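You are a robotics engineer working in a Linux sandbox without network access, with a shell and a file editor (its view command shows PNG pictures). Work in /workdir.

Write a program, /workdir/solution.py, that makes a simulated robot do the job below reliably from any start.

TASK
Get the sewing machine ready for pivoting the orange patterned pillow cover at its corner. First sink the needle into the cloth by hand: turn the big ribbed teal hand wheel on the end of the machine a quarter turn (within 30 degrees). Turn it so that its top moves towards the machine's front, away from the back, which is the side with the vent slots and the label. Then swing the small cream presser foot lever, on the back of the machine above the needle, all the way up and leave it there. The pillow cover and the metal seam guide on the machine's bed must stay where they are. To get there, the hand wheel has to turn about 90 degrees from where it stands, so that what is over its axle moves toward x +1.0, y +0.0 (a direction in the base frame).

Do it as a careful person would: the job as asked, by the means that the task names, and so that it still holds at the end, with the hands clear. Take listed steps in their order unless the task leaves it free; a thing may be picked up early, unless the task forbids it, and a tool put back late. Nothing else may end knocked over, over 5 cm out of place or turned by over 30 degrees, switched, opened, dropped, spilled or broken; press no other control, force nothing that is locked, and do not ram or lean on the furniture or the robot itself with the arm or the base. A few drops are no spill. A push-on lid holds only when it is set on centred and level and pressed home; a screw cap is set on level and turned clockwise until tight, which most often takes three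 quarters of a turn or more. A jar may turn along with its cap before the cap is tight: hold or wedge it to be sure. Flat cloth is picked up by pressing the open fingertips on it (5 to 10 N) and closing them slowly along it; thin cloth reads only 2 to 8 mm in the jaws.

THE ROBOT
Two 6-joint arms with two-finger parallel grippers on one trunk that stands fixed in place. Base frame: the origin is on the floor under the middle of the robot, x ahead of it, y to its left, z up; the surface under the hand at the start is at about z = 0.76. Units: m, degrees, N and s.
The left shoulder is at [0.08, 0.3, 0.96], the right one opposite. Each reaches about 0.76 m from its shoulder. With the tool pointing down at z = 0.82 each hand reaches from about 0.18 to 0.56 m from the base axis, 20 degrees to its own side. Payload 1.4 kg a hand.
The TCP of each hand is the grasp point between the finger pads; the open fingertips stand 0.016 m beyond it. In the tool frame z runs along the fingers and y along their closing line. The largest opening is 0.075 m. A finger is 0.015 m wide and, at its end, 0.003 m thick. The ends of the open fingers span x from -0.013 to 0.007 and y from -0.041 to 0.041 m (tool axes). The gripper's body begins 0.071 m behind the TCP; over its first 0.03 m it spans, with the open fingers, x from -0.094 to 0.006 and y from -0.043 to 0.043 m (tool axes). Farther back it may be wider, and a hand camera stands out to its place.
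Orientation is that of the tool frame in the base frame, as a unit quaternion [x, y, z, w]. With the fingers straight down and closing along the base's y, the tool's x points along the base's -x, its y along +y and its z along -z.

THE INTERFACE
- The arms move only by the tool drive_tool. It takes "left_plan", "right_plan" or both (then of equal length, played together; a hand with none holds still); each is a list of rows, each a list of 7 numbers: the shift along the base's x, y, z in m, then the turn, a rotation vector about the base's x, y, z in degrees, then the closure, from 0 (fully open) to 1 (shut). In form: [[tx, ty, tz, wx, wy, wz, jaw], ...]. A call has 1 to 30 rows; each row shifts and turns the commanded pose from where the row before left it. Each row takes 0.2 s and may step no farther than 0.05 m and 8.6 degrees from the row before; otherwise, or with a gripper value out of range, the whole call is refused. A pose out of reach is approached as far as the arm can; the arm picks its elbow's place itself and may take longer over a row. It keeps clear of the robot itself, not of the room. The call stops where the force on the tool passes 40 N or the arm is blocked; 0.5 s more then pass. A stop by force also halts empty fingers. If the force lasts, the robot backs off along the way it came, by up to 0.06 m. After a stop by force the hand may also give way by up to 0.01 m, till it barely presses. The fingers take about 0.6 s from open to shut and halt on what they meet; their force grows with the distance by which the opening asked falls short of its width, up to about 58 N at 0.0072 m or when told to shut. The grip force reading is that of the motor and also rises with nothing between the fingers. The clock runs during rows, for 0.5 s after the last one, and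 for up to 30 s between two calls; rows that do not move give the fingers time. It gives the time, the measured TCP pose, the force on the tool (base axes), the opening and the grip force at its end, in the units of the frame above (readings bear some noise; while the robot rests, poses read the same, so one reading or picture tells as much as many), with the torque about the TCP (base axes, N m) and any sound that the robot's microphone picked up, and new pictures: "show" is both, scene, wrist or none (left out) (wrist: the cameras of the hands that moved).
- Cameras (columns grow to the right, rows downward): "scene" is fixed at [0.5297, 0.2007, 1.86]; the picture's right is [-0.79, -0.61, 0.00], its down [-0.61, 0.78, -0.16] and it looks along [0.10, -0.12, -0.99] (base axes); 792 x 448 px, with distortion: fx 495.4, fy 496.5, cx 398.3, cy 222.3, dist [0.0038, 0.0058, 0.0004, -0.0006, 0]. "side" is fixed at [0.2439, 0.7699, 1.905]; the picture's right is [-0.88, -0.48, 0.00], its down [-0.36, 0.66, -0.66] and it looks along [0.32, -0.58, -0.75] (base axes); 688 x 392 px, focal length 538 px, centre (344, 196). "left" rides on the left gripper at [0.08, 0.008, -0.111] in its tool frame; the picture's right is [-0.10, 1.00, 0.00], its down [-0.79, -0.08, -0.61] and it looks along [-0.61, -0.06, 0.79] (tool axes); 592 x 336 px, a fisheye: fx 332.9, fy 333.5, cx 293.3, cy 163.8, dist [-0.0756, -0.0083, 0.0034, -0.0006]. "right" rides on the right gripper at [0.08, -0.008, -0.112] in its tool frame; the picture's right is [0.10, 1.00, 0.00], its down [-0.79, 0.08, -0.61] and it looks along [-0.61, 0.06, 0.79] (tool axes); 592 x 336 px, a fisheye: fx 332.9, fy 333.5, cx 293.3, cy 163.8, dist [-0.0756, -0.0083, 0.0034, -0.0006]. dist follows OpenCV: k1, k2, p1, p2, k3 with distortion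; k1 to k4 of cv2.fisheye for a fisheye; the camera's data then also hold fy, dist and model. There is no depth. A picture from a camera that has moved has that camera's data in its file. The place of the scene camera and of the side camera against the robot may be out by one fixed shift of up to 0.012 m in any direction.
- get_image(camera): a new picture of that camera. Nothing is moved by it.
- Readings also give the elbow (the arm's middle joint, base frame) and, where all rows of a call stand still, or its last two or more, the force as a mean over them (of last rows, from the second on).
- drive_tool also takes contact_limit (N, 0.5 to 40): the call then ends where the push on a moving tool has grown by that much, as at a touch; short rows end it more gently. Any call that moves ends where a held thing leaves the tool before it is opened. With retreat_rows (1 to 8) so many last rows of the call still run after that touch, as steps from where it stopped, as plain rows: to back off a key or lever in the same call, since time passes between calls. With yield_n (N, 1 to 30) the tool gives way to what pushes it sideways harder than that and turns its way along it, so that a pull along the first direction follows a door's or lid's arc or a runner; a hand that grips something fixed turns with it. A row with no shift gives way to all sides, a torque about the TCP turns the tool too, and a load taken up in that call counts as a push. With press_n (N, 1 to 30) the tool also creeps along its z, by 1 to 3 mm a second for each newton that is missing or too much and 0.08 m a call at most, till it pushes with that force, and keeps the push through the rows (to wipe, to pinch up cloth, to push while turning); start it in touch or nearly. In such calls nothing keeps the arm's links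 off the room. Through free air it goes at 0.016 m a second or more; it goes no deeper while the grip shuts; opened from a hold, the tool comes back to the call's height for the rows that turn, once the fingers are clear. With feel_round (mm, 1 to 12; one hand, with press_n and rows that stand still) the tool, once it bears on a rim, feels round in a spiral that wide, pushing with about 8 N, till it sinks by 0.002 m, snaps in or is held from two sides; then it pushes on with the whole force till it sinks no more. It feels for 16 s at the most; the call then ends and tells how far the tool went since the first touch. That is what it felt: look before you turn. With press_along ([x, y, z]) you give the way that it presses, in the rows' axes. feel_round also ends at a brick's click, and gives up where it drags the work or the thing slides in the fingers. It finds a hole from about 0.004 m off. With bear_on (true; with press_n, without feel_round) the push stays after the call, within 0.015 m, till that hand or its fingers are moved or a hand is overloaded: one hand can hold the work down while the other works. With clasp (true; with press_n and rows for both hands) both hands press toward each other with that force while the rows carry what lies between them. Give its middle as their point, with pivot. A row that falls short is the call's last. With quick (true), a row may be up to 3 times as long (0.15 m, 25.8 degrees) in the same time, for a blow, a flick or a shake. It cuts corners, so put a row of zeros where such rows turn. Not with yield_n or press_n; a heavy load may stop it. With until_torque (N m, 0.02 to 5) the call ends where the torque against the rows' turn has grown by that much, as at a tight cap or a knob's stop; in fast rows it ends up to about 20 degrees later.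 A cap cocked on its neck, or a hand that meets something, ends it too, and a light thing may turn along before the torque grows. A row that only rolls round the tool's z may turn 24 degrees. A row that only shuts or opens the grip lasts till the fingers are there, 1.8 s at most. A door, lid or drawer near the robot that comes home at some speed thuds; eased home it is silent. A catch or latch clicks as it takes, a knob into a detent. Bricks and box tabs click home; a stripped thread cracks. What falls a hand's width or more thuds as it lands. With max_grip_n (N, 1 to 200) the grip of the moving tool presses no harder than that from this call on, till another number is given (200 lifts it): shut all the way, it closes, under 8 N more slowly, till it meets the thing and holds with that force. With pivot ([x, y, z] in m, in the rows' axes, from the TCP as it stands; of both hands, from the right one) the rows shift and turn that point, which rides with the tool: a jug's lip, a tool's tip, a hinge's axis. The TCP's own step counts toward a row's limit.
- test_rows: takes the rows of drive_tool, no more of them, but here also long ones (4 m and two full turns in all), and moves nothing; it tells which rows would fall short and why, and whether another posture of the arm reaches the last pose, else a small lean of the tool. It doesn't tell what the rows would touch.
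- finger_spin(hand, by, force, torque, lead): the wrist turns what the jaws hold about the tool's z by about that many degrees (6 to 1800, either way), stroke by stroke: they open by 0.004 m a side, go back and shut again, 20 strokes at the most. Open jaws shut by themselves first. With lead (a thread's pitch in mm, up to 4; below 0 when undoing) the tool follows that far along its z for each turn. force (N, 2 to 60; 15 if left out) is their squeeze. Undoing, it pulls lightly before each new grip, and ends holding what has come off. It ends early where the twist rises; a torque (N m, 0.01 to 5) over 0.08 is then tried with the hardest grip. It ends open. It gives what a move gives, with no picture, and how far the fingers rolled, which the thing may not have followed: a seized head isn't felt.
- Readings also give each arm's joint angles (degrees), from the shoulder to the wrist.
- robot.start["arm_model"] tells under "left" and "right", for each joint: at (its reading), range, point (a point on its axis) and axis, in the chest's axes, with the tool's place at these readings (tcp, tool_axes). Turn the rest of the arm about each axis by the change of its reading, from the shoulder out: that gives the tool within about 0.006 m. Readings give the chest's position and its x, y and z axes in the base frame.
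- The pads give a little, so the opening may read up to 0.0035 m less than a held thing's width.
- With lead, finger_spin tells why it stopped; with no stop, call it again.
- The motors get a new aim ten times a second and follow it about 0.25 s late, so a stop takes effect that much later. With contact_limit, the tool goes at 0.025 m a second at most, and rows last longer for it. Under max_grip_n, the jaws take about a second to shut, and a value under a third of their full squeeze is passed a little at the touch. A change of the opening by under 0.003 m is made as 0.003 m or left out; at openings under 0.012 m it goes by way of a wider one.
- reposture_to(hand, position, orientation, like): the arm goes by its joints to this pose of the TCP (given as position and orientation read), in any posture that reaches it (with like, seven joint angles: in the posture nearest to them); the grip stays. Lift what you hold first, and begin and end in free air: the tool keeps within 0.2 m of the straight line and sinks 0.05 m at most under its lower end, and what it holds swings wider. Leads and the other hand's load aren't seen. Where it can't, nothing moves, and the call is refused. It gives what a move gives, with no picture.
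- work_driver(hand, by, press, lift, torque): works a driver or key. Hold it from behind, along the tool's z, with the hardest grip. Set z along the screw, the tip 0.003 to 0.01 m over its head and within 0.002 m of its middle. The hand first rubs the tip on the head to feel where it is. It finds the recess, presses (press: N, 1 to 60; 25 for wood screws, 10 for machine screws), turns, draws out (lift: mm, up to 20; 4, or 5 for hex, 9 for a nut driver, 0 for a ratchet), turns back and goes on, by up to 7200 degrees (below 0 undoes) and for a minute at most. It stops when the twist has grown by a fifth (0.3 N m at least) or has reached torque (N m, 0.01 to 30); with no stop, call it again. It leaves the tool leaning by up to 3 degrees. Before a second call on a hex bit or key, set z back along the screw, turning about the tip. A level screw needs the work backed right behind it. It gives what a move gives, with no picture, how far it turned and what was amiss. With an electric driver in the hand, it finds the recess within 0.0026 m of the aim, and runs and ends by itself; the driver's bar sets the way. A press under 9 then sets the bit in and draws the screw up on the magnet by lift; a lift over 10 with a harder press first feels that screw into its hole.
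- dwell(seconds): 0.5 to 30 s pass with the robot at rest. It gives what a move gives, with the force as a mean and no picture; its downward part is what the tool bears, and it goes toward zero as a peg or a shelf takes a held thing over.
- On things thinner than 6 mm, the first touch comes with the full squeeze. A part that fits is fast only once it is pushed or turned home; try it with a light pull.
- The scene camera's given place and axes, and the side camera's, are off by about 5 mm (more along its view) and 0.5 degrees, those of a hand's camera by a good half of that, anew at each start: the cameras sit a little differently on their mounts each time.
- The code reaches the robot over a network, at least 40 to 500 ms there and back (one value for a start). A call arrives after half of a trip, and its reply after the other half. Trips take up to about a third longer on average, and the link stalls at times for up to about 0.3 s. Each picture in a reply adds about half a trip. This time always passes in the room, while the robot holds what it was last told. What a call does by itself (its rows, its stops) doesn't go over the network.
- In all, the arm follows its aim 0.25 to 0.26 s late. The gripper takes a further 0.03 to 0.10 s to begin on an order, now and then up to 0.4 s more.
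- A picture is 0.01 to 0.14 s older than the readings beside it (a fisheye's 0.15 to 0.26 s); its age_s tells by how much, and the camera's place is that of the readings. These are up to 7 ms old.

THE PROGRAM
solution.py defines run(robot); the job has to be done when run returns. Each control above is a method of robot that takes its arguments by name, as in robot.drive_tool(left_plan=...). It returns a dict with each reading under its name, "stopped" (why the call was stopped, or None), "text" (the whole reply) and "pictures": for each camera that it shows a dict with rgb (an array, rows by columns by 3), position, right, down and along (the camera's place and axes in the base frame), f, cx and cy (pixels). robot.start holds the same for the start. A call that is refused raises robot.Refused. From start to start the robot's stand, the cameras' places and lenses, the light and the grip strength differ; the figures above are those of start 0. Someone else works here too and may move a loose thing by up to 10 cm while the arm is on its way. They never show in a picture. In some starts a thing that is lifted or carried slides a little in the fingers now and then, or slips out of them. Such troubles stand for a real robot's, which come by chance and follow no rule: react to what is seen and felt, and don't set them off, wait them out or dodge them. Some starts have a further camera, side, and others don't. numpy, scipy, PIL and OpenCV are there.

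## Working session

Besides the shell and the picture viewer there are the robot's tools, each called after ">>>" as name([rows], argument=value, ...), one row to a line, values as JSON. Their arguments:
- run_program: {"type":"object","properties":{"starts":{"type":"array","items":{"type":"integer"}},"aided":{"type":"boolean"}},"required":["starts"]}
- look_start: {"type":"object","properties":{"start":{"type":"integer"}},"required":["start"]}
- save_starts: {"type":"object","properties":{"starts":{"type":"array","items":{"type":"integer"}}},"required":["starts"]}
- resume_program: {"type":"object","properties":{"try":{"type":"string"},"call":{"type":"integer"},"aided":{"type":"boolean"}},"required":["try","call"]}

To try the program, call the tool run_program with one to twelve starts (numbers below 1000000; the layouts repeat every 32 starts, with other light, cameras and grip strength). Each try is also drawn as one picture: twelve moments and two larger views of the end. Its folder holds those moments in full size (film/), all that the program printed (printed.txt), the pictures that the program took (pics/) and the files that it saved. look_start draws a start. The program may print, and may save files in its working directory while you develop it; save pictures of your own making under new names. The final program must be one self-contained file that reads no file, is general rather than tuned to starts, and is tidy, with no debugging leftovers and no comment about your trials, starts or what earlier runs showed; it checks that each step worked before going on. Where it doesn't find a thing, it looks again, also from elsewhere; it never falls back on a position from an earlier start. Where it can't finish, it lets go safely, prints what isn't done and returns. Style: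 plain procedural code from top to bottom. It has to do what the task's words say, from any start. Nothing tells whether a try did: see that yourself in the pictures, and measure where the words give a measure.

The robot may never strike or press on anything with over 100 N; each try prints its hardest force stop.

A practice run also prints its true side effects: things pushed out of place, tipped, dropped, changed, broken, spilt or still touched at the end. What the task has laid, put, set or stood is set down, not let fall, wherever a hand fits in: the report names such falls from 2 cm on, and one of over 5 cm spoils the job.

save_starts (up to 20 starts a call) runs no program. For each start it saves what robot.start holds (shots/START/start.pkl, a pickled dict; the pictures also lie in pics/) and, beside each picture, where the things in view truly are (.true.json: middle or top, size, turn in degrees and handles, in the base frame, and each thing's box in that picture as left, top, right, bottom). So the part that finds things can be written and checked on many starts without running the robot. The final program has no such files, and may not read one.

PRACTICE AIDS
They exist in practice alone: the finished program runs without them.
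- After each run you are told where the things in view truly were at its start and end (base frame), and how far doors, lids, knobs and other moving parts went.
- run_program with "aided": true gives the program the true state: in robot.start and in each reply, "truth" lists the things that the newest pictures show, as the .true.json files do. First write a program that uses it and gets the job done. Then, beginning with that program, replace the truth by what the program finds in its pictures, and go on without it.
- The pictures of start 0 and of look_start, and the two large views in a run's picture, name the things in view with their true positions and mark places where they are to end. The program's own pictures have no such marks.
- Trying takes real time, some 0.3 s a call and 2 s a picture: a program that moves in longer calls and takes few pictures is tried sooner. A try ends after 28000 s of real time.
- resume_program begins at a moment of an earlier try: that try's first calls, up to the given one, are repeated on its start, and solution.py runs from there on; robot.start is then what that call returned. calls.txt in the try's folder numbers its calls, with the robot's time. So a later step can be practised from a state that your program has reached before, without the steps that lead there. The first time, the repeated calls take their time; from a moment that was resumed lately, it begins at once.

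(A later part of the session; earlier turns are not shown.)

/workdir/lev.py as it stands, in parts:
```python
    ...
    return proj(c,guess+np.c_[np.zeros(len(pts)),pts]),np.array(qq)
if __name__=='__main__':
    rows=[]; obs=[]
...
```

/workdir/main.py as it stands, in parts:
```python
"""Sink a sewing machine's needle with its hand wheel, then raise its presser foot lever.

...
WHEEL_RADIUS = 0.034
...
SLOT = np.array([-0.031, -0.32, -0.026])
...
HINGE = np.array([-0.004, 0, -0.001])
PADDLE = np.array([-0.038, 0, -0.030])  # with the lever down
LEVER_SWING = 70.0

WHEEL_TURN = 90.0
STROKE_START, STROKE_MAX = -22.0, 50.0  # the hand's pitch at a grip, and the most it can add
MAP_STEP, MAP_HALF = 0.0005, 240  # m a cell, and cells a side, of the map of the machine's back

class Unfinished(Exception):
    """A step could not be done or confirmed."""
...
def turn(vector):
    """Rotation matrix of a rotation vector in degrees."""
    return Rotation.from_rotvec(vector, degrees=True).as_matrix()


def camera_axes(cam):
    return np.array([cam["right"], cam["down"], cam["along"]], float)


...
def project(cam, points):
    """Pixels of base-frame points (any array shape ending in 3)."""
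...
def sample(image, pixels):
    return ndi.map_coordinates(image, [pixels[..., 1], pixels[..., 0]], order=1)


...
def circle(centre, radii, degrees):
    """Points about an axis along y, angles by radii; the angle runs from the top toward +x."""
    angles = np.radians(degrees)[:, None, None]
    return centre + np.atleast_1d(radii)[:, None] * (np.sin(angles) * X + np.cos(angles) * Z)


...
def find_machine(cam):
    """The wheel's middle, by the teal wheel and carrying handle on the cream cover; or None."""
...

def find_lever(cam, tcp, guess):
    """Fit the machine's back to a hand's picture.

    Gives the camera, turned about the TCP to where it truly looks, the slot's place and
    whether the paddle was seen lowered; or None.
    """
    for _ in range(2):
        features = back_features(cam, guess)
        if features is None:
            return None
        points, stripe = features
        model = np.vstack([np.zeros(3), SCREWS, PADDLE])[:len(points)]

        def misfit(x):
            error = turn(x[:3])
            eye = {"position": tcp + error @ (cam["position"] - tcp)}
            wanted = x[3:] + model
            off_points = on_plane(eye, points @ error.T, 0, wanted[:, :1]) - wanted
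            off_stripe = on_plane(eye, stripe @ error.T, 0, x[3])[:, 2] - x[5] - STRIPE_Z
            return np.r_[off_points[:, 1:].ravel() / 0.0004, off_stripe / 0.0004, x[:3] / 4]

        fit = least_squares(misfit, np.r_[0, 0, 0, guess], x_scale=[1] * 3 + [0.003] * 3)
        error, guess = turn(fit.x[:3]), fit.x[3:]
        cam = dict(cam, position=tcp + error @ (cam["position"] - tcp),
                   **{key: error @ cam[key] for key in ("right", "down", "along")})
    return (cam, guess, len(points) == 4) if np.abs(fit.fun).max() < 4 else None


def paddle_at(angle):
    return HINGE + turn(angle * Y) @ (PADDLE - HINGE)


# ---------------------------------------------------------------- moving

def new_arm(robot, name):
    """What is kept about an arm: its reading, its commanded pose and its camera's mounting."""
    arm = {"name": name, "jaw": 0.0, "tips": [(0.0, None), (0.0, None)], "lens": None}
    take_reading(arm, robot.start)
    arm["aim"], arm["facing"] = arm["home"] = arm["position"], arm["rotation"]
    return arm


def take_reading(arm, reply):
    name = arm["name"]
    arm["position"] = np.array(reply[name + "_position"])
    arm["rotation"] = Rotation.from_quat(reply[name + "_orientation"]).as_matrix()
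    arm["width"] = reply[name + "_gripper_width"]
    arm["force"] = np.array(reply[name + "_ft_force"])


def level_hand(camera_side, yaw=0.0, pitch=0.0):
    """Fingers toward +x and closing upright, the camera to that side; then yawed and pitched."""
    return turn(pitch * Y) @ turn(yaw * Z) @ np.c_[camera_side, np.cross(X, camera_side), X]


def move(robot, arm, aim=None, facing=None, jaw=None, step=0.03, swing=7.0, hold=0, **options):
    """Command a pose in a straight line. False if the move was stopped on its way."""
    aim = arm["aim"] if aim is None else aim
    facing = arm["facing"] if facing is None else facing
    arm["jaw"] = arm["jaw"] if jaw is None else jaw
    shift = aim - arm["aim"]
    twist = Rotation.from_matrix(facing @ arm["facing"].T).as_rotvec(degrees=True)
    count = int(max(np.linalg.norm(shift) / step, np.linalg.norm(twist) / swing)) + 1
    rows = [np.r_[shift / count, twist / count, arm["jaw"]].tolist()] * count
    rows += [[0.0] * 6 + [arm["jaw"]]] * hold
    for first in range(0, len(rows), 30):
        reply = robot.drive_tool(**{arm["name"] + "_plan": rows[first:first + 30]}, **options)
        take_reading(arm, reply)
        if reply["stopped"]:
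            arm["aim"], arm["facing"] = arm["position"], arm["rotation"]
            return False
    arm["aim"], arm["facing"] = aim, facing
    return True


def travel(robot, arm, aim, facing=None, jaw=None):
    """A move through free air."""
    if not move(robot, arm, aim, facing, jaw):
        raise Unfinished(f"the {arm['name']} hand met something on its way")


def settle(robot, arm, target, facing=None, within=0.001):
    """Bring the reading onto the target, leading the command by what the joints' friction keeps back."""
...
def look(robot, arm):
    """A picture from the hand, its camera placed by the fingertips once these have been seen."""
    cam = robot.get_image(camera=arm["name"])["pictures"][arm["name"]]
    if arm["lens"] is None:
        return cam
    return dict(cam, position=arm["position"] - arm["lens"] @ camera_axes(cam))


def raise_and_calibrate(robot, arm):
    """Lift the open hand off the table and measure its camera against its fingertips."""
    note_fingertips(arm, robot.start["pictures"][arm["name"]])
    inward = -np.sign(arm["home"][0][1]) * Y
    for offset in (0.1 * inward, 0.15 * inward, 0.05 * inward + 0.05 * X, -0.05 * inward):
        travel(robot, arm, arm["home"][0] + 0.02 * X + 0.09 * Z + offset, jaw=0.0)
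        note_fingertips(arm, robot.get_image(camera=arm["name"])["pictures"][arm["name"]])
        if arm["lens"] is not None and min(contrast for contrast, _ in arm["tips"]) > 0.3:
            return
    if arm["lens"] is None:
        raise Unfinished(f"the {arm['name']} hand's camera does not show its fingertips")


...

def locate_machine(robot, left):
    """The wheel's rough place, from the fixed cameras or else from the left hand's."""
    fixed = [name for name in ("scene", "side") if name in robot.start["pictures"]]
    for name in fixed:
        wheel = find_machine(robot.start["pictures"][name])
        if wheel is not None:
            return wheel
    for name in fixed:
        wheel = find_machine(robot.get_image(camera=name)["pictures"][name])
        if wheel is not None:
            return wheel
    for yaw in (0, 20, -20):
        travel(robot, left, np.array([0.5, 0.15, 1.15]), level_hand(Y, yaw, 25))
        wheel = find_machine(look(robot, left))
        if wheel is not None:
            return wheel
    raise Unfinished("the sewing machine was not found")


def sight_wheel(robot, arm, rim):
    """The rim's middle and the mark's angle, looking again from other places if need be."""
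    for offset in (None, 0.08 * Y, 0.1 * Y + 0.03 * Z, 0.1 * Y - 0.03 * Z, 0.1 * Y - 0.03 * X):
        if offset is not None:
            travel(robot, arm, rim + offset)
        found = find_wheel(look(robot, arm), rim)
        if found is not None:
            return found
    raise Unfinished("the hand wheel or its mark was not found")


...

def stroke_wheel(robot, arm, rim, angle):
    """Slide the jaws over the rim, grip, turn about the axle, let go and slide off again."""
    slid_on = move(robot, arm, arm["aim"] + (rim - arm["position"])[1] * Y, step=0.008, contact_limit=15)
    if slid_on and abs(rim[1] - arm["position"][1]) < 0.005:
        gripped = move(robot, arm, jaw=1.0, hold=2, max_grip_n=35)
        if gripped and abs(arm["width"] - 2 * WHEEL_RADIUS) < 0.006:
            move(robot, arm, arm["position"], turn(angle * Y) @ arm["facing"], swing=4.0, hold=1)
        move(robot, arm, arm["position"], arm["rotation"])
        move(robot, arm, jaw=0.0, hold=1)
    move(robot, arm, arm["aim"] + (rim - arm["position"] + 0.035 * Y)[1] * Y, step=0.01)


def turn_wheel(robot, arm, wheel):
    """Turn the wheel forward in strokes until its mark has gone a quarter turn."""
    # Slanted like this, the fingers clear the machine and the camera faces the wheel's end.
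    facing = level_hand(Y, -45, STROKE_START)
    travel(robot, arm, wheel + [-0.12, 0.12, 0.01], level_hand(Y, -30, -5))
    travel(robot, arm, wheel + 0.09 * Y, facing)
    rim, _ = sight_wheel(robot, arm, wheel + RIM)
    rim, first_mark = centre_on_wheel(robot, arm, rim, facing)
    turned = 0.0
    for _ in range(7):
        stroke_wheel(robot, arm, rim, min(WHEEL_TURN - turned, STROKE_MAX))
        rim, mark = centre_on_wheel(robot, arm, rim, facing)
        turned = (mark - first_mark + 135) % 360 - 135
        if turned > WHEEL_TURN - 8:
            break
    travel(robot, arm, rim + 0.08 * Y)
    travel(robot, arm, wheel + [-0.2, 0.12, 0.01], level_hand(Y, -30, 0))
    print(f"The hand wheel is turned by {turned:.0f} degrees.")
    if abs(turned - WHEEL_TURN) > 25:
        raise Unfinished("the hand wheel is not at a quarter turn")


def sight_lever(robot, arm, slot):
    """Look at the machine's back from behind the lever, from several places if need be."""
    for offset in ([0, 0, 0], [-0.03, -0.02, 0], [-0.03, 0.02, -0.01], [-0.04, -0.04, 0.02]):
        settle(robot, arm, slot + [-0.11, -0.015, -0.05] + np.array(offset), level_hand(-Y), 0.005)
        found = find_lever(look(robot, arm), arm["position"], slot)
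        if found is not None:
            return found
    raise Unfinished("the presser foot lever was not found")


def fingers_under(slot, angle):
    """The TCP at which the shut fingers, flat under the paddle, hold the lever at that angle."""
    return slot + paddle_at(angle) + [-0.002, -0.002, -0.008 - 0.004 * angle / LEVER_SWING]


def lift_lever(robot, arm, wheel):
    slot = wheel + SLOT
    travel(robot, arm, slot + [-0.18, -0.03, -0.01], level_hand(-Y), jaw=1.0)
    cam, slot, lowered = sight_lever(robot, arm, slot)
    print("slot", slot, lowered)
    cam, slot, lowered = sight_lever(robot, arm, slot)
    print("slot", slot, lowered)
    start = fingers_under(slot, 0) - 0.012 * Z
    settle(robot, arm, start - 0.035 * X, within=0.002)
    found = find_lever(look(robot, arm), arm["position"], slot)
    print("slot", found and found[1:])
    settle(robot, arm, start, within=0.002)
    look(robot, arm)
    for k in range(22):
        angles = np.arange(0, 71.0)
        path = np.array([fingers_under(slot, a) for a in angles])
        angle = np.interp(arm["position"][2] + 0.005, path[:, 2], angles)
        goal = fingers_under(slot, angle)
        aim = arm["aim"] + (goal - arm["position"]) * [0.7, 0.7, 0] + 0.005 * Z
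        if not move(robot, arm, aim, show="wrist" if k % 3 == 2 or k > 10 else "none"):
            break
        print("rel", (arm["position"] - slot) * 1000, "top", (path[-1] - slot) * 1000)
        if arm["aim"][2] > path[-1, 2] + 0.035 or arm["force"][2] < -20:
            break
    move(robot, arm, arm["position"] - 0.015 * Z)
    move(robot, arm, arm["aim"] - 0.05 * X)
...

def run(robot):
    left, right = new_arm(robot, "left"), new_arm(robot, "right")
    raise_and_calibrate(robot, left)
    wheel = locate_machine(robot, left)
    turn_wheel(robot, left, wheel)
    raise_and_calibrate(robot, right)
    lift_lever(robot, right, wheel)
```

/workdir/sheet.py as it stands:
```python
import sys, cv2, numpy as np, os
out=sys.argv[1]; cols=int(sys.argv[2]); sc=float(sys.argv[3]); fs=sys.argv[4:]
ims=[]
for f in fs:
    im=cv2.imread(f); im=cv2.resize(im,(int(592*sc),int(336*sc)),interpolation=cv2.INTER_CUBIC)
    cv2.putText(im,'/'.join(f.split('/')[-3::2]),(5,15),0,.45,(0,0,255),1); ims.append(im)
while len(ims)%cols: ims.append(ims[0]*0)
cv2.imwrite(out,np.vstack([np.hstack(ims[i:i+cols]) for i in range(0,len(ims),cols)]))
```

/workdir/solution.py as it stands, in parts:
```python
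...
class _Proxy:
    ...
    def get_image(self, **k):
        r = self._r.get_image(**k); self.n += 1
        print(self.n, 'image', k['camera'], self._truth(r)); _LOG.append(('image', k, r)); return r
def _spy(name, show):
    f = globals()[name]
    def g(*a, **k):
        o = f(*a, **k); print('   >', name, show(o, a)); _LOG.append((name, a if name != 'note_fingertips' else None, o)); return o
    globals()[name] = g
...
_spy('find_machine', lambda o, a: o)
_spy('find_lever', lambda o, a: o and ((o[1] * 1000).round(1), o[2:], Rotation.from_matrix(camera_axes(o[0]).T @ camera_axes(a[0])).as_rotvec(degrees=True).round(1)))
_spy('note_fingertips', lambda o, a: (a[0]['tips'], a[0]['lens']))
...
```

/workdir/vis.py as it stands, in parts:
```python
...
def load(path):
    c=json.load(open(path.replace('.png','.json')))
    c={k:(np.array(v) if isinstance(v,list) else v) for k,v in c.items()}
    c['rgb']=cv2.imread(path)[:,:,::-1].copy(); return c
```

```bash
cd /workdir; cat runs/006_start0/printed.txt | cut -c1-200 | grep -v '^ *$'; ls runs/006_start0/pics | grep png | tr '\n' ' '
```

```text
1 r t 71.2 d [-4.4  0.  10. ] [-0.  0. -0.] j 1.0 p [ 691.6 -108.3  924.4] F [5.1, 1.9, -3.4] Ty -0.04 w 0.0 44.4  wheel=91.0 lever=2.4 
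   rel [-44.9  -2.9 -35. ] lead [ 1.   0.9 14.3] err [-0.1  0.  -0.1]
2 r t 72.5 d [-1.9  0.6 10. ] [ 0. -1. -0.] j 1.0 p [ 690.1 -107.9  926.4] F [5.2, 3.8, -5.2] Ty -0.08 w 0.0 44.6  wheel=91.0 lever=5.0 
   rel [-46.4  -2.5 -33. ] lead [ 0.6  1.1 22.3] err [ 0.3 -1.  -0.2]
3 r t 73.8 d [-1.7  0.4 10. ] [ 1. -1.  0.] j 1.0 p [ 688.3 -107.7  929.3] F [5.3, 2.8, -4.9] Ty 0.05 w 0.0 44.4  wheel=91.0 lever=8.9 
   rel [-48.2  -2.3 -30.1] lead [ 0.6  1.3 29.4] err [ 0.9 -1.8  0.1]
4 r t 75.1 d [-1.5  0.2 10. ] [ 1. -1. -0.] j 1.0 p [ 686.7 -107.4  931. ] F [5.0, 2.8, -4.7] Ty 0.09 w 0.0 44.7  wheel=91.0 lever=11.4 
   rel [-49.8  -2.  -28.4] lead [ 0.8  1.2 37.7] err [ 0.7 -1.5 -0.1]
5 r t 76.5 d [-0.8  0.  10. ] [ 1. -1. -0.] j 1.0 p [ 685.9 -107.4  932.5] F [6.0, 2.7, -6.3] Ty -0.04 w 0.0 44.6  wheel=91.0 lever=13.3 
   rel [-50.6  -2.  -26.9] lead [ 0.7  1.2 46.2] err [ 0.7 -1.6 -0.2]
6 r t 77.7 d [-0.7  0.  10. ] [ 0. -1.  0.] j 1.0 p [ 684.9 -108.2  934.9] F [4.5, 1.9, -6.5] Ty 0.02 w 0.0 44.6  wheel=91.0 lever=17.0 
   rel [-51.6  -2.8 -24.5] lead [ 1.1  2.  53.8] err [ 0.6 -1.6  0.1]
7 r t 79.1 d [-0.5  0.6 10. ] [ 0. -1.  0.] j 1.0 p [ 683.9 -108.   936.8] F [-2.8, -0.6, -6.4] Ty -0.01 w 0.0 44.1  wheel=91.0 lever=20.1 
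   rel [-52.6  -2.6 -22.6] lead [ 1.6  2.4 61.9] err [ 0.5 -1.3  0.3]
8 r t 80.3 d [-0.1  0.4 10. ] [ 1. -1.  0.] j 1.0 p [ 683.  -109.1  940.8] F [-1.1, 0.9, -7.0] Ty -0.07 w 0.0 44.5  wheel=91.0 lever=25.5 
   rel [-53.5  -3.7 -18.6] lead [ 2.3  3.9 67.9] err [ 0.7 -1.1  0.5]
9 r t 81.8 d [ 0.   1.2 10. ] [ 0. -1.  1.] j 1.0 p [ 682.9 -106.7  972.1] F [-7.4, -3.9, -0.3] Ty 0.14 w 0.0 44.7  wheel=91.0 lever=70.0 
   rel [-53.6  -1.3  12.7] lead [ 2.5  2.7 46.6] err [ 0.5 -1.   0.7]
10 r t 83.0 d [ 4.  -0.5 10. ] [-1.  2.  0.] j 1.0 p [ 684.  -107.2  972.3] F [-3.9, 0.4, -6.1] Ty -0.06 w 0.0 44.5  wheel=91.0 lever=70.0 
   rel [-52.5  -1.8  12.9] lead [ 5.4  2.7 56.4] err [-1.3  1.9  0.2]
11 r t 84.4 d [ 3.2 -0.1 10. ] [-0.  0.  0.] j 1.0 p [ 687.  -105.8  971.4] F [-10.2, -2.0, -6.9] Ty -0.11 w 0.0 45.1  wheel=91.0 lever=70.0 
   rel [-49.5  -0.4  12. ] lead [ 5.6  1.1 67.3] err [-0.5  0.3  0.1]
12 r t 85.7 d [ 1.1 -1.1 10. ] [ 0. -1.  0.] j 1.0 p [ 687.6 -105.9  971.2] F [-6.1, -0.7, -7.3] Ty -0.08 w 0.0 44.5  wheel=91.0 lever=70.0 
   rel [-48.9  -0.5  11.8] lead [ 6.1  0.1 77.5] err [ 0.6 -1.6  0.1]
13 r t 87.0 d [ 0.7 -1.  10. ] [ 1. -2.  0.] j 1.0 p [ 688.  -105.8  971.3] F [-9.9, -1.9, -8.4] Ty -0.1 w 0.0 44.3  wheel=91.0 lever=70.0 
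   rel [-48.5  -0.4  11.9] lead [ 6.4 -1.  87.4] err [ 0.7 -2.   0.2]
14 r t 88.4 d [ 0.4 -1.1 10. ] [ 1. -2.  0.] j 1.0 p [ 688.9 -106.   971.2] F [-8.7, 0.2, -6.3] Ty 0.18 w 0.0 44.3  wheel=91.0 lever=70.0 
   rel [-47.6  -0.6  11.8] lead [ 6.  -2.  97.5] err [ 0.7 -2.2  0.1]
15 r t 89.8 d [-0.2 -1.  10. ] [ 1. -2.  0.] j 1.0 p [ 689.1 -105.8  971.7] F [-14.9, -3.1, -7.0] Ty 0.05 w 0.0 44.5  wheel=91.0 lever=70.0 
   rel [-47.4  -0.4  12.3] lead [  5.6  -3.1 107. ] err [ 0.8 -2.4  0.2]
16 r t 91.0 d [-0.3 -1.1 10. ] [ 1. -2.  0.] j 1.0 p [ 689.3 -105.7  971.9] F [-14.1, -2.0, -9.4] Ty -0.01 w 0.0 44.3  wheel=91.0 lever=70.0 
   rel [-47.2  -0.3  12.5] lead [  5.1  -4.4 116.8] err [ 0.6 -2.3  0.2]
17 r t 92.4 d [-0.5 -1.2 10. ] [ 0. -2.  0.] j 1.0 p [ 689.5 -105.7  972.1] F [-14.8, -1.3, -7.9] Ty 0.04 w 0.0 44.5  wheel=91.0 lever=70.0 
   rel [-47.   -0.3  12.7] lead [  4.4  -5.5 126.6] err [ 0.5 -2.3  0.2]
18 r t 93.7 d [-0.6 -1.2 10. ] [ 0. -2.  0.] j 1.0 p [ 689.9 -105.8  972.4] F [-19.4, -4.4, -9.8] Ty -0.04 w 0.0 44.7  wheel=91.0 lever=70.0 
   rel [-46.6  -0.4  13. ] lead [  3.4  -6.6 136.3] err [ 0.5 -2.2  0.2]
19 r t 95.0 d [-0.9 -1.1 10. ] [ 0. -1.  0.] j 1.0 p [ 690.4 -105.7  972.3] F [-21.3, -4.4, -10.7] Ty 0.02 w 0.0 44.3  wheel=91.0 lever=70.0 
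   rel [-46.1  -0.3  12.9] lead [  2.   -7.9 146.4] err [ 0.5 -1.8  0.2]
20 r t 96.3 d [-1.2 -1.2 10. ] [ 0. -1.  0.] j 1.0 p [ 690.5 -106.1  972.3] F [-21.1, -3.3, -11.9] Ty -0.04 w 0.0 44.2  wheel=91.0 lever=70.0 
   rel [-46.   -0.7  12.9] lead [  0.6  -8.6 156.4] err [ 0.5 -1.8  0.2]
21 r t 97.6 d [-1.3 -0.9 10. ] [ 0. -1.  0.] j 1.0 p [ 691.  -105.9  972.8] F [-22.8, -4.7, -12.7] Ty -0.05 w 0.0 44.5  wheel=91.0 lever=70.0 
   rel [-45.5  -0.5  13.4] lead [ -1.2  -9.8 165.9] err [ 0.4 -1.7  0.2]
22 r t 98.9 d [-1.7 -1.  10. ] [ 0. -1.  0.] j 1.0 p [ 692.2 -105.9  973.8] F [-19.3, -2.6, -12.9] Ty 0.04 w 0.0 44.5  wheel=91.0 lever=70.0 
   rel [-44.3  -0.5  14.4] lead [ -4.1 -10.8 174.9] err [ 0.4 -1.7  0.3]
23 r t 100.2 d [-2.5 -1.  10. ] [ 0. -1. -0.] j 1.0 p [ 692.3 -106.   974.2] F [-21.0, -2.4, -15.3] Ty -0.02 w 0.0 44.2  wheel=91.0 lever=70.0 
   rel [-44.2  -0.6  14.8] lead [ -6.7 -11.8 184.5] err [ 0.1 -1.5 -0. ]
24 r t 101.5 d [-2.6 -1.  10. ] [ 0. -1.  0.] j 1.0 p [ 693.2 -106.3  975. ] F [-21.3, -3.7, -14.9] Ty -0.09 w 0.0 43.8  wheel=91.0 lever=70.0 
   rel [-43.3  -0.9  15.6] lead [-10.1 -12.4 193.7] err [ 0.2 -1.5  0.1]
25 r t 102.9 d [-3.2 -0.8 10. ] [ 0. -1. -0.] j 1.0 p [ 693.9 -106.3  976. ] F [-20.5, -4.3, -17.0] Ty -0.06 w 0.0 44.5  wheel=91.0 lever=70.0 
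   rel [-42.6  -0.9  16.6] lead [-14.1 -13.2 202.7] err [ 0.2 -1.5 -0.1]
26 r t 104.2 d [-3.7 -0.8 10. ] [ 0. -1. -0.] j 1.0 p [ 694.7 -106.4  977.4] F [-12.0, 0.3, -20.6] Ty -0.01 w 0.0 44.3  wheel=91.0 lever=70.0 
   rel [-41.8  -1.   18. ] lead [-18.5 -13.9 211.3] err [ 0.3 -1.5 -0.2]
27 r t 105.5 d [-4.3 -0.7 10. ] [ 0. -1. -0.] j 1.0 p [ 695.  -106.5  977.5] F [-16.7, -1.5, -19.0] Ty -0.06 w 0.0 44.4  wheel=91.0 lever=70.0 
   rel [-41.5  -1.1  18.1] lead [-23.1 -14.5 221.2] err [ 0.5 -1.5 -0.3]
28 r t 106.8 d [-4.5 -0.6 10. ] [ 1. -1. -0.] j 1.0 p [ 695.1 -106.8  978.1] F [-10.6, -0.8, -20.5] Ty -0.02 w 0.0 44.4  wheel=91.0 lever=70.0 
   rel [-41.4  -1.4  18.7] lead [-27.7 -14.8 230.6] err [ 0.7 -1.6 -0.2]
29 r t 108.6 d [-4.5 -0.4 10. ] [ 1. -1. -0.] j 1.0 p [ 691.9 -104.1  965.2] F [-7.3, -2.5, 1.2] Ty 0.09 w 0.0 43.9 stopped in row 3 (right hand): the arm was blocked (hand on something outside); the 
30 r t 109.7 d [  0.   0. -15.] [ 2. -5. -0.] j 1.0 p [ 694.2 -103.4  964.4] F [-1.4, -0.2, 2.4] Ty 0.08 w 0.0 44.5  wheel=91.0 lever=68.9 
31 r t 110.8 d [-50.   0.   0.] [0. 0. 0.] j 1.0 p [ 647.5 -107.9  954.6] F [5.9, 3.2, -2.8] Ty 0.07 w 0.0 44.3  wheel=91.0 lever=68.9 
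32 image right wheel=91.0 lever=68.9
33 r t 112.2 d [-21.  -12.5 -45.2] [0. 0. 0.] j 1.0 p [ 626.  -119.9  924.9] F [-1.9, -1.9, 2.6] Ty 0.06 w 0.0 44.7  wheel=91.0 lever=68.9 
34 r t 113.0 d [  0.5  -0.5 -13.6] [0. 0. 0.] j 1.0 p [ 624.4 -120.7  904.5] F [-3.7, -2.5, 3.3] Ty 0.07 w 0.0 45.2  wheel=91.0 lever=68.9 
35 r t 113.9 d [2.1 0.3 4.9] [0. 0. 0.] j 1.0 p [ 625.7 -120.7  907. ] F [-1.8, -2.0, 0.7] Ty -0.04 w 0.0 44.5  wheel=91.0 lever=68.9 
36 image right wheel=91.0 lever=68.9
   > find_lever (array([ 731.4, -105.9,  957.4]), (False,), array([ 2.4, -2.3, -0. ]))
072_right.png 074_right.png 077_right.png 079_right.png 082_right.png 084_right.png 087_right.png 089_right.png 092_right.png 094_right.png 097_right.png 099_right.png 102_right.png 104_right.png 109_right.png 113_right.png 
```

```bash
cd /workdir/runs/006_start0/pics; python ../../../sheet.py /workdir/pics/a.png 3 0.9 072_right.png 077_right.png 079_right.png 082_right.png 084_right.png 094_right.png 104_right.png 109_right.png 113_right.png; cd /workdir; python - <<'E'
import pickle
L=pickle.load(open('runs/006_start0/log.pkl','rb'))
for kind,k,r in L:
    if kind=='drive' and r['stopped']: print(r['text'])
D=[r for kind,k,r in L if kind=='drive']
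print(D[8]['text'])
E
```

```text
time: 108.6
left_position: [0.5422, 0.3237, 1.0137]
left_orientation: [0.612, 0.35, 0.353, 0.615]
left_ft_force: [-0.7, -0.4, 0.4]
left_ft_torque: [-0.02, 0.03, -0.01]
left_gripper_width: 0.0749
left_finger_force: 0.0
left_joint angles: [-12.5, 16.9, 0.0, 139.4, -66.7, 47.1, -89.8]
left_elbow: [0.155, 0.3209, 1.2128]
right_position: [0.6919, -0.1041, 0.9652]
right_orientation: [0.532, -0.513, 0.485, -0.466]
right_ft_force: [-7.3, -2.5, 1.2]
right_ft_torque: [-0.04, 0.09, -0.05]
right_gripper_width: 0.0
right_finger_force: 43.9
right_joint angles: [27.3, 54.1, 0.0, 80.2, -38.2, 117.3, -89.4]
right_elbow: [0.2679, -0.1932, 1.1149]
right joints allow a turn about the tool's z of: [200.0, -20.0]
chest position: [-0.0001, -0.0, 0.9601]
chest axes: [[1.0, -0.0001, 0.0], [0.0001, 1.0, 0.0], [0.0, 0.0, 1.0]]
stops so far: 1
stopped in row 3 (right hand): the arm was blocked (hand on something outside); the commanded pose is now the measured one
time: 81.8
left_position: [0.5428, 0.324, 1.0139]
left_orientation: [0.612, 0.35, 0.353, 0.615]
left_ft_force: [2.9, -0.5, -1.3]
left_ft_torque: [-0.01, -0.04, -0.04]
left_gripper_width: 0.0749
left_finger_force: 0.1
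left_joint angles: [-12.5, 17.0, 0.0, 139.3, -66.7, 47.1, -89.8]
left_elbow: [0.155, 0.321, 1.2121]
right_position: [0.6829, -0.1067, 0.9721]
right_orientation: [-0.485, 0.498, -0.503, 0.513]
right_ft_force: [-7.4, -3.9, -0.3]
right_ft_torque: [-0.02, 0.14, 0.02]
right_gripper_width: 0.0
right_finger_force: 44.7
right_joint angles: [27.5, 54.9, 0.0, 84.5, -51.5, 117.6, -89.7]
right_elbow: [0.269, -0.1911, 1.112]
right joints allow a turn about the tool's z of: [200.0, -20.0]
chest position: [-0.0001, -0.0, 0.9601]
chest axes: [[1.0, 0.0, 0.0], [0.0, 1.0, 0.0], [0.0, 0.0, 1.0]]
```

View /workdir/pics/a.png

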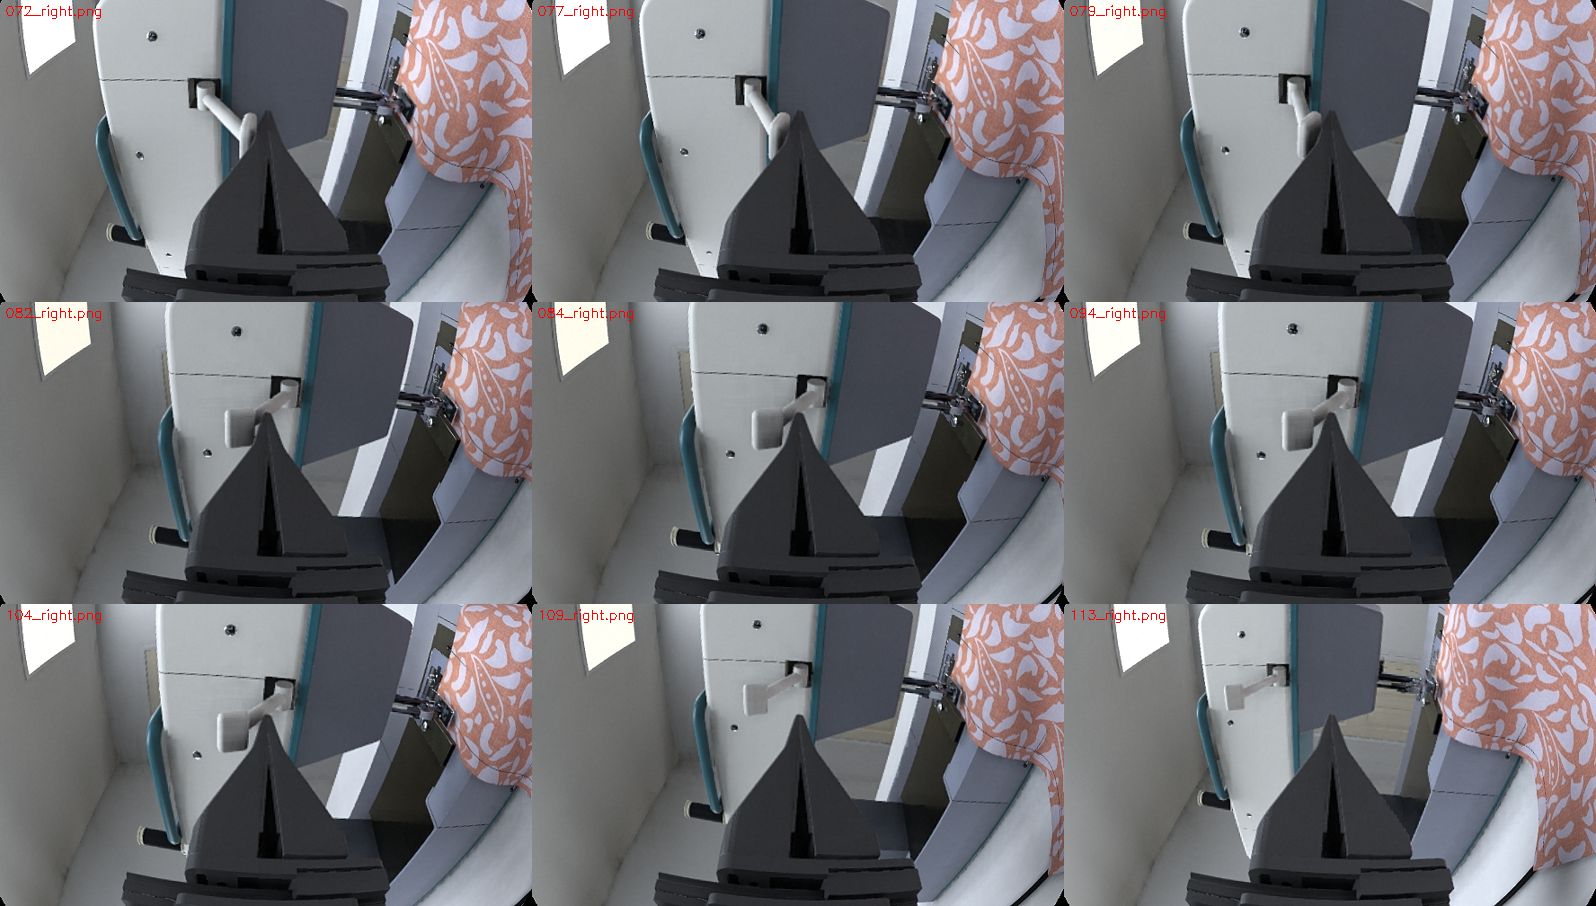

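```bash
cd /workdir && cat > t10.py <<'E'
import pickle,numpy as np,cv2
from main import *
def sights(path):
    L=pickle.load(open(path,'rb')); out=[]; ang=None
    for kind,k,r in L:
        if kind in('drive','image'):
            for t in r.get('truth',[]):
                if t['name']=='presser foot lever': ang=t['now']
        if kind=='find_lever' and r is not None: out.append((r[0],r[1],ang))
    return out
if __name__=='__main__':
    S=sights('runs/005_start0/log.pkl')+sights('runs/006_start0/log.pkl')
    L=pickle.load(open('runs/006_start0/log.pkl','rb'))
    r=[r for kind,k,r in L if kind=='image'][0]
    f=find_lever(r['pictures']['right'],np.array(r['right_position']) if 'right_position' in r else np.array([.6475,-.1079,.9546]),S[-1][1])
    if f: S.append((f[0],f[1],68.9))
    ims=[]
    for cam,slot,ang in S:
        c=project(cam,slot+paddle_at(ang)*0.6).astype(int); z=5;h=50
        im=cv2.resize(cam['rgb'][max(c[1]-h,0):c[1]+h,c[0]-h:c[0]+h,::-1],None,fx=z,fy=z,interpolation=cv2.INTER_CUBIC)
        o=np.array([c[0]-h,max(c[1]-h,0)])
        box=np.array([[x,y,zz] for x in(-.008,.008) for y in(-.011,.011) for zz in(-.0025,.0025)])
        P=slot+HINGE+(PADDLE-HINGE+box)@turn(ang*Y).T
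        for p in project(cam,np.vstack([P,slot+HINGE,slot])): cv2.circle(im,tuple(((p-o+.5)*z).astype(int).tolist()),2,(0,0,255),-1)
        cv2.putText(im,str(ang),(5,20),0,.6,(0,0,255),2)
        ims.append(cv2.resize(im,(500,500)))
    while len(ims)%3: ims.append(ims[0]*0)
    cv2.imwrite('pics/a.png',np.vstack([np.hstack(ims[i:i+3]) for i in range(0,len(ims),3)]))
E
python t10.py
```

```text
(no output)
```

View /workdir/pics/a.png

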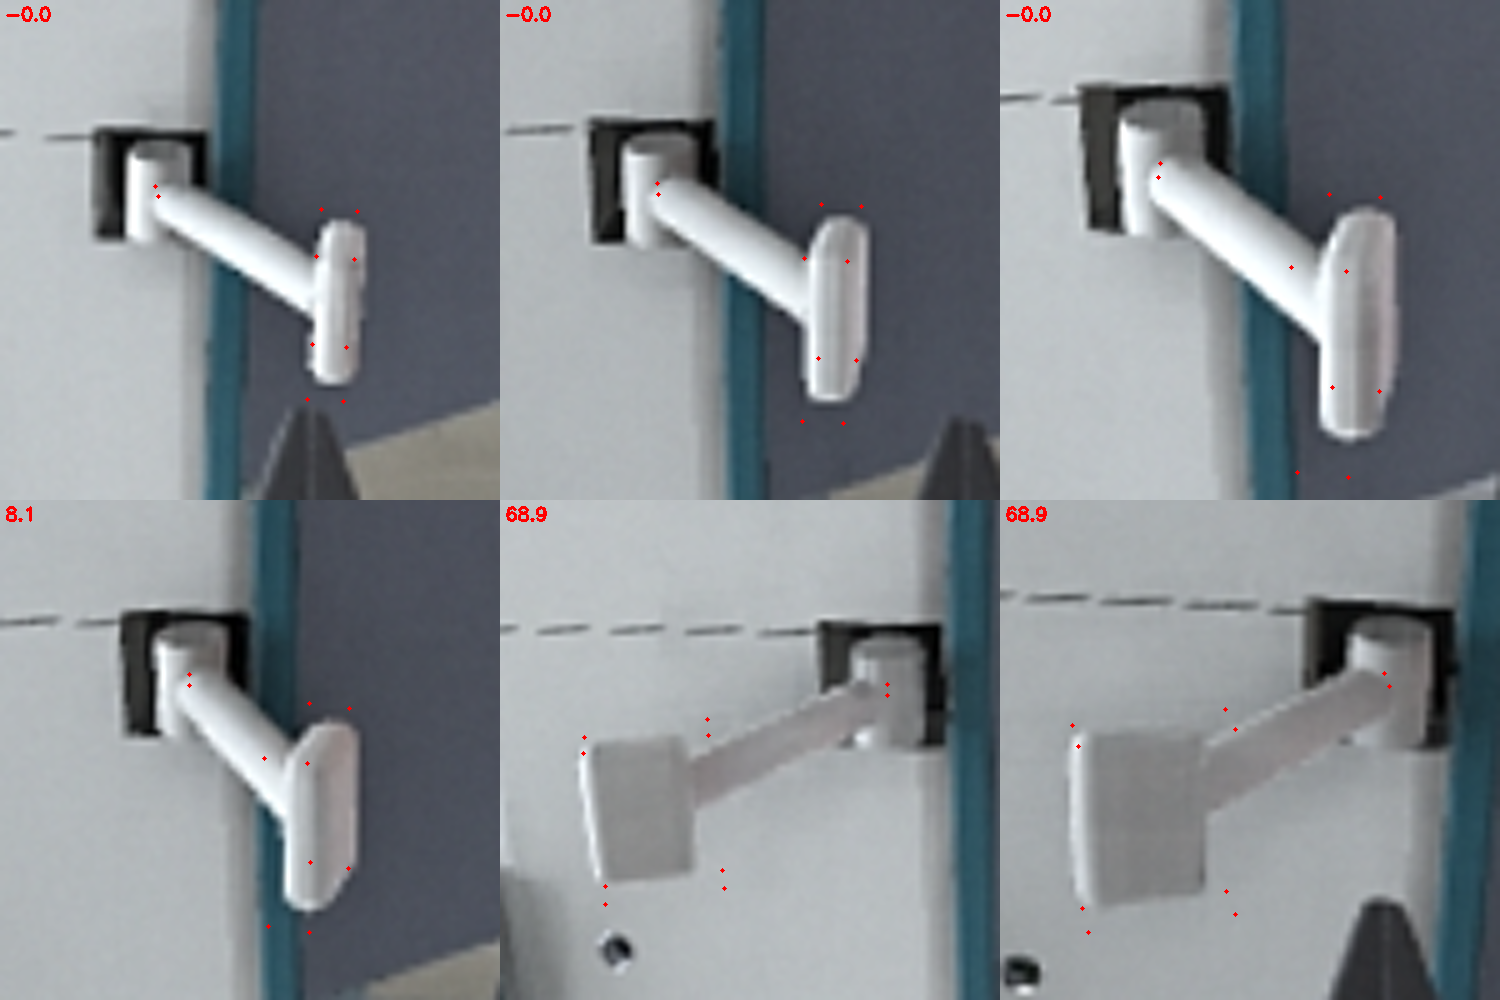

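```bash
cd /workdir && cp main.py main_v1.py && python - <<'E'
s=open('main.py').read()

s=s.replace('''PADDLE = np.array([-0.038, 0, -0.030])  # with the lever down
LEVER_SWING = 70.0
''','''PADDLE = np.array([-0.038, 0, -0.030])  # with the lever down
PADDLE_SIZE = np.array([0.013, 0.019, 0.004])
ROD_RADIUS = 0.0028
LEVER_SWING = 70.0
''')
s=s.replace('''MAP_STEP, MAP_HALF =''','''LIFT_STEP, LIFT_LEAD_MAX = 0.01, 0.21  # m of command; the soft arm pushes with about 1 N for 0.01 m
MAP_STEP, MAP_HALF =''')

s=s.replace('''    Gives the camera, turned about the TCP to where it truly looks, the slot's place and
    whether the paddle was seen lowered; or None.
''','''    Gives the slot's place and the lever's angle (None if it is unclear); or None.
''')
s=s.replace('''    return (cam, guess, len(points) == 4) if np.abs(fit.fun).max() < 4 else None


def paddle_at(angle):
    return HINGE + turn(angle * Y) @ (PADDLE - HINGE)
''','''    return (guess, lever_angle(cam, guess)) if np.abs(fit.fun).max() < 4 else None
''')
s=s.replace('''def find_lever(cam, tcp, guess):''','''def paddle_at(angle):
    return HINGE + turn(angle * Y) @ (PADDLE - HINGE)


def lever_outline(cam, slot, angle):
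    """Pixel ends of the straight edges of the lever's rod and paddle, with the lever at that angle."""
    hinge, paddle = slot + HINGE, slot + paddle_at(angle)
    across = np.cross(paddle - hinge, paddle - cam["position"])
    across *= ROD_RADIUS / np.linalg.norm(across)
    rod = hinge + np.array([[0.3], [0.75]]) * (paddle - hinge)
    corners = (np.indices((2, 2, 2)).reshape(3, -1).T - 0.5) * PADDLE_SIZE @ turn(angle * Y).T
    hull = cv2.convexHull(project(cam, paddle + corners).astype(np.float32))[:, 0]
    return np.concatenate([project(cam, [rod + across, rod - across]),
                           np.stack([hull, np.roll(hull, 1, 0)], 1)])


def lever_angle(cam, slot):
    """The angle at which the lever's outline best follows the picture's edges; or None."""
    slopes = np.gradient(cv2.GaussianBlur(np.log(cam["rgb"].mean(2) + 10), (0, 0), 1.2))[::-1]
    angles, scores = np.arange(-4.0, LEVER_SWING + 7), []
    for angle in angles:
        ends = lever_outline(cam, slot, angle)
        along = ends[:, 1] - ends[:, 0]
        pixels = ends[:, 0] + np.linspace(0.1, 0.9, 12)[:, None, None] * along
        du, dv = (sample(slope, pixels) for slope in slopes)
        crossing = (du * along[:, 1] - dv * along[:, 0]) / (np.hypot(du, dv) + 0.01)
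        scores.append(np.abs(crossing.mean(0)).sum() / np.linalg.norm(along, axis=1).sum())
    return angles[np.argmax(scores)] if max(scores) > 0.3 else None


def find_lever(cam, tcp, guess):''')

a=s.index('def locate_machine'); b=s.index('def sight_wheel')
s=s[:a]+'''def locate_machine(robot, arm):
    """The wheel's rough place, from the fixed cameras or else from the hand's."""
    for name in 2 * [name for name in ("scene", "side") if name in robot.start["pictures"]]:
        wheel = find_machine(robot.get_image(camera=name)["pictures"][name])
        if wheel is not None:
            return wheel
    for yaw in (0, 20, -20):
        travel(robot, arm, np.array([0.5, 0, 1.15]) + 0.15 * arm["side"], level_hand(arm["side"], yaw, 25))
        wheel = find_machine(look(robot, arm))
        if wheel is not None:
            return wheel
    raise Unfinished("the sewing machine was not found")


'''+s[b:]
s=s.replace('''    arm["aim"], arm["facing"] = arm["home"] = arm["position"], arm["rotation"]
''','''    arm["aim"], arm["facing"] = arm["position"], arm["rotation"]
    arm["side"] = np.sign(arm["position"][1]) * Y
''')
s=s.replace('''    inward = -np.sign(arm["home"][0][1]) * Y
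    for offset in (0.1 * inward, 0.15 * inward, 0.05 * inward + 0.05 * X, -0.05 * inward):
        travel(robot, arm, arm["home"][0] + 0.02 * X + 0.09 * Z + offset, jaw=0.0)
''','''    above = arm["position"] + 0.02 * X + 0.09 * Z
    for inward, ahead in ((0.1, 0), (0.15, 0), (0.05, 0.05), (-0.05, 0)):
        travel(robot, arm, above - inward * arm["side"] + ahead * X, jaw=0.0)
''')
s=s.replace('''    arm["force"] = np.array(reply[name + "_ft_force"])
''','')

a=s.index('def stroke_wheel'); b=s.index('def turn_wheel')
s=s[:a]+'''def stroke_wheel(robot, arm, rim, angle):
    """Slide the jaws over the rim, grip, turn about the axle, let go and slide off again."""
    for depth in (0.02, 0.013, 0.0):
        settle(robot, arm, rim + depth * Y, within=0.002)
    if abs(rim[1] - arm["position"][1]) < 0.005:
        gripped = move(robot, arm, jaw=1.0, hold=2, max_grip_n=35)
        if gripped and abs(arm["width"] - 2 * WHEEL_RADIUS) < 0.006:
            move(robot, arm, arm["position"], turn(angle * Y) @ arm["facing"], swing=4.0, hold=1)
        move(robot, arm, arm["position"], arm["rotation"])
        move(robot, arm, jaw=0.0, hold=1)
    move(robot, arm, arm["aim"] + (rim - arm["position"] + 0.035 * Y)[1] * Y, step=0.01)


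'''+s[b:]

a=s.index('def sight_lever')
s=s[:a]+'''def sight_lever(robot, arm, slot):
    """The slot's place and the lever's angle, looking again from other places if need be."""
    for offset in ([0, 0, 0], [-0.03, -0.02, 0], [0.01, 0.01, 0.04], [-0.03, 0.02, -0.01],
                   [-0.04, -0.04, 0.03]):
        settle(robot, arm, slot + [-0.11, -0.015, -0.05] + offset, level_hand(-Y), 0.005)
        found = find_lever(look(robot, arm), arm["position"], slot)
        if found is not None and found[1] is not None:
            return found
    raise Unfinished("the presser foot lever was not found")


def push_lever(robot, arm, slot, patience):
    """Carry the paddle up its arc on the shut fingers until it has stood still at the top."""
    level = level_hand(-Y)
    path = slot + [paddle_at(angle) for angle in np.arange(LEVER_SWING + 1)] + [-0.005, -0.002, -0.008]
    for back in (0.035, 0.0):
        settle(robot, arm, path[0] - 0.012 * Z - back * X, within=0.002)

    # The arm bends under the load, so its height is led step by step and the rest is corrected.
    stalls = 0
    while stalls < patience and arm["aim"][2] - arm["position"][2] < LIFT_LEAD_MAX:
        height = arm["position"][2]
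        goal = path[np.abs(path[:, 2] - height - 0.003).argmin()]
        shift = 0.7 * (goal - arm["position"]) * (X + Y) + LIFT_STEP * Z
        tilt = Rotation.from_matrix(level @ arm["rotation"].T).as_rotvec(degrees=True)
        moved = move(robot, arm, arm["aim"] + shift, turn(0.8 * tilt) @ arm["facing"], step=0.006)
        if not moved or arm["position"][2] > path[-1, 2] + 0.02:
            break
        if height > path[-1, 2] - 0.012 and arm["position"][2] - height < 0.001:
            stalls += 1
    move(robot, arm, arm["position"] - 0.02 * Z, level, step=0.015)
    move(robot, arm, arm["aim"] - 0.05 * X)


def lift_lever(robot, arm, wheel):
    """Push the lever up until the hand's camera shows that it stays at the end of its swing."""
    travel(robot, arm, wheel + SLOT + [-0.18, -0.03, -0.01], level_hand(-Y), jaw=1.0)
    slot, _ = sight_lever(robot, arm, wheel + SLOT)
    slot, _ = sight_lever(robot, arm, slot)
    for patience in (2, 5, 8):
        push_lever(robot, arm, slot, patience)
        slot, angle = sight_lever(robot, arm, slot)
        if angle > LEVER_SWING - 6:
            break
    travel(robot, arm, slot + [-0.2, -0.03, -0.01])
    print(f"The presser foot lever stands at {angle:.0f} of {LEVER_SWING:.0f} degrees.")
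    if angle <= LEVER_SWING - 6:
        raise Unfinished("the presser foot lever is not all the way up")


def let_go(robot, arm):
    """Take the load off a hand, open it and draw it back along its fingers."""
    move(robot, arm, arm["position"], arm["rotation"])
    move(robot, arm, jaw=0.0, hold=1)
    move(robot, arm, arm["position"] - 0.07 * arm["rotation"][:, 2], step=0.015)


def run(robot):
    for name, step, left_to_do in (("left", turn_wheel, "turning the hand wheel, raising the lever"),
                                   ("right", lift_lever, "raising the lever")):
        arm = arms[name]
'''
a=s.index('def run(robot)')
s=s[:a]+'''def run(robot):
    left, right = new_arm(robot, "left"), new_arm(robot, "right")
    arm, undone = left, "turning the hand wheel and raising the presser foot lever"
    try:
        raise_and_calibrate(robot, left)
        turn_wheel(robot, left, locate_machine(robot, left))
        arm, undone = right, "raising the presser foot lever"
        raise_and_calibrate(robot, right)
        lift_lever(robot, right, locate_machine(robot, right))
    except (Unfinished, robot.Refused) as trouble:
        print(f"Not done: {undone} ({trouble}).")
        let_go(robot, arm)
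'''
open('main.py','w').write(s)
w=open('wrap.txt').read()
w=w.replace("""_spy('find_lever', lambda o, a: o and ((o[1] * 1000).round(1), o[2:], Rotation.from_matrix(camera_axes(o[0]).T @ camera_axes(a[0])).as_rotvec(degrees=True).round(1)))""","""_spy('find_lever', lambda o, a: o and ((o[0] * 1000).round(1), o[1]))
_spy('lever_angle', lambda o, a: o)""")
open('wrap.txt','w').write(w)
E
cat > t11.py <<'E'
import pickle,numpy as np,time
from main import *
from t10 import sights
for cam,slot,ang in sights('runs/005_start0/log.pkl')+sights('runs/006_start0/log.pkl'):
    t=time.time(); print(ang, lever_angle(cam,slot), time.time()-t)
E
python t11.py; cat main.py wrap.txt > solution.py
```

```text
-0.0 -4.0 0.03394913673400879
-0.0 -3.0 0.029204368591308594
-0.0 -4.0 0.027067184448242188
8.1 5.0 0.039295196533203125
68.9 72.0 0.030051708221435547
```

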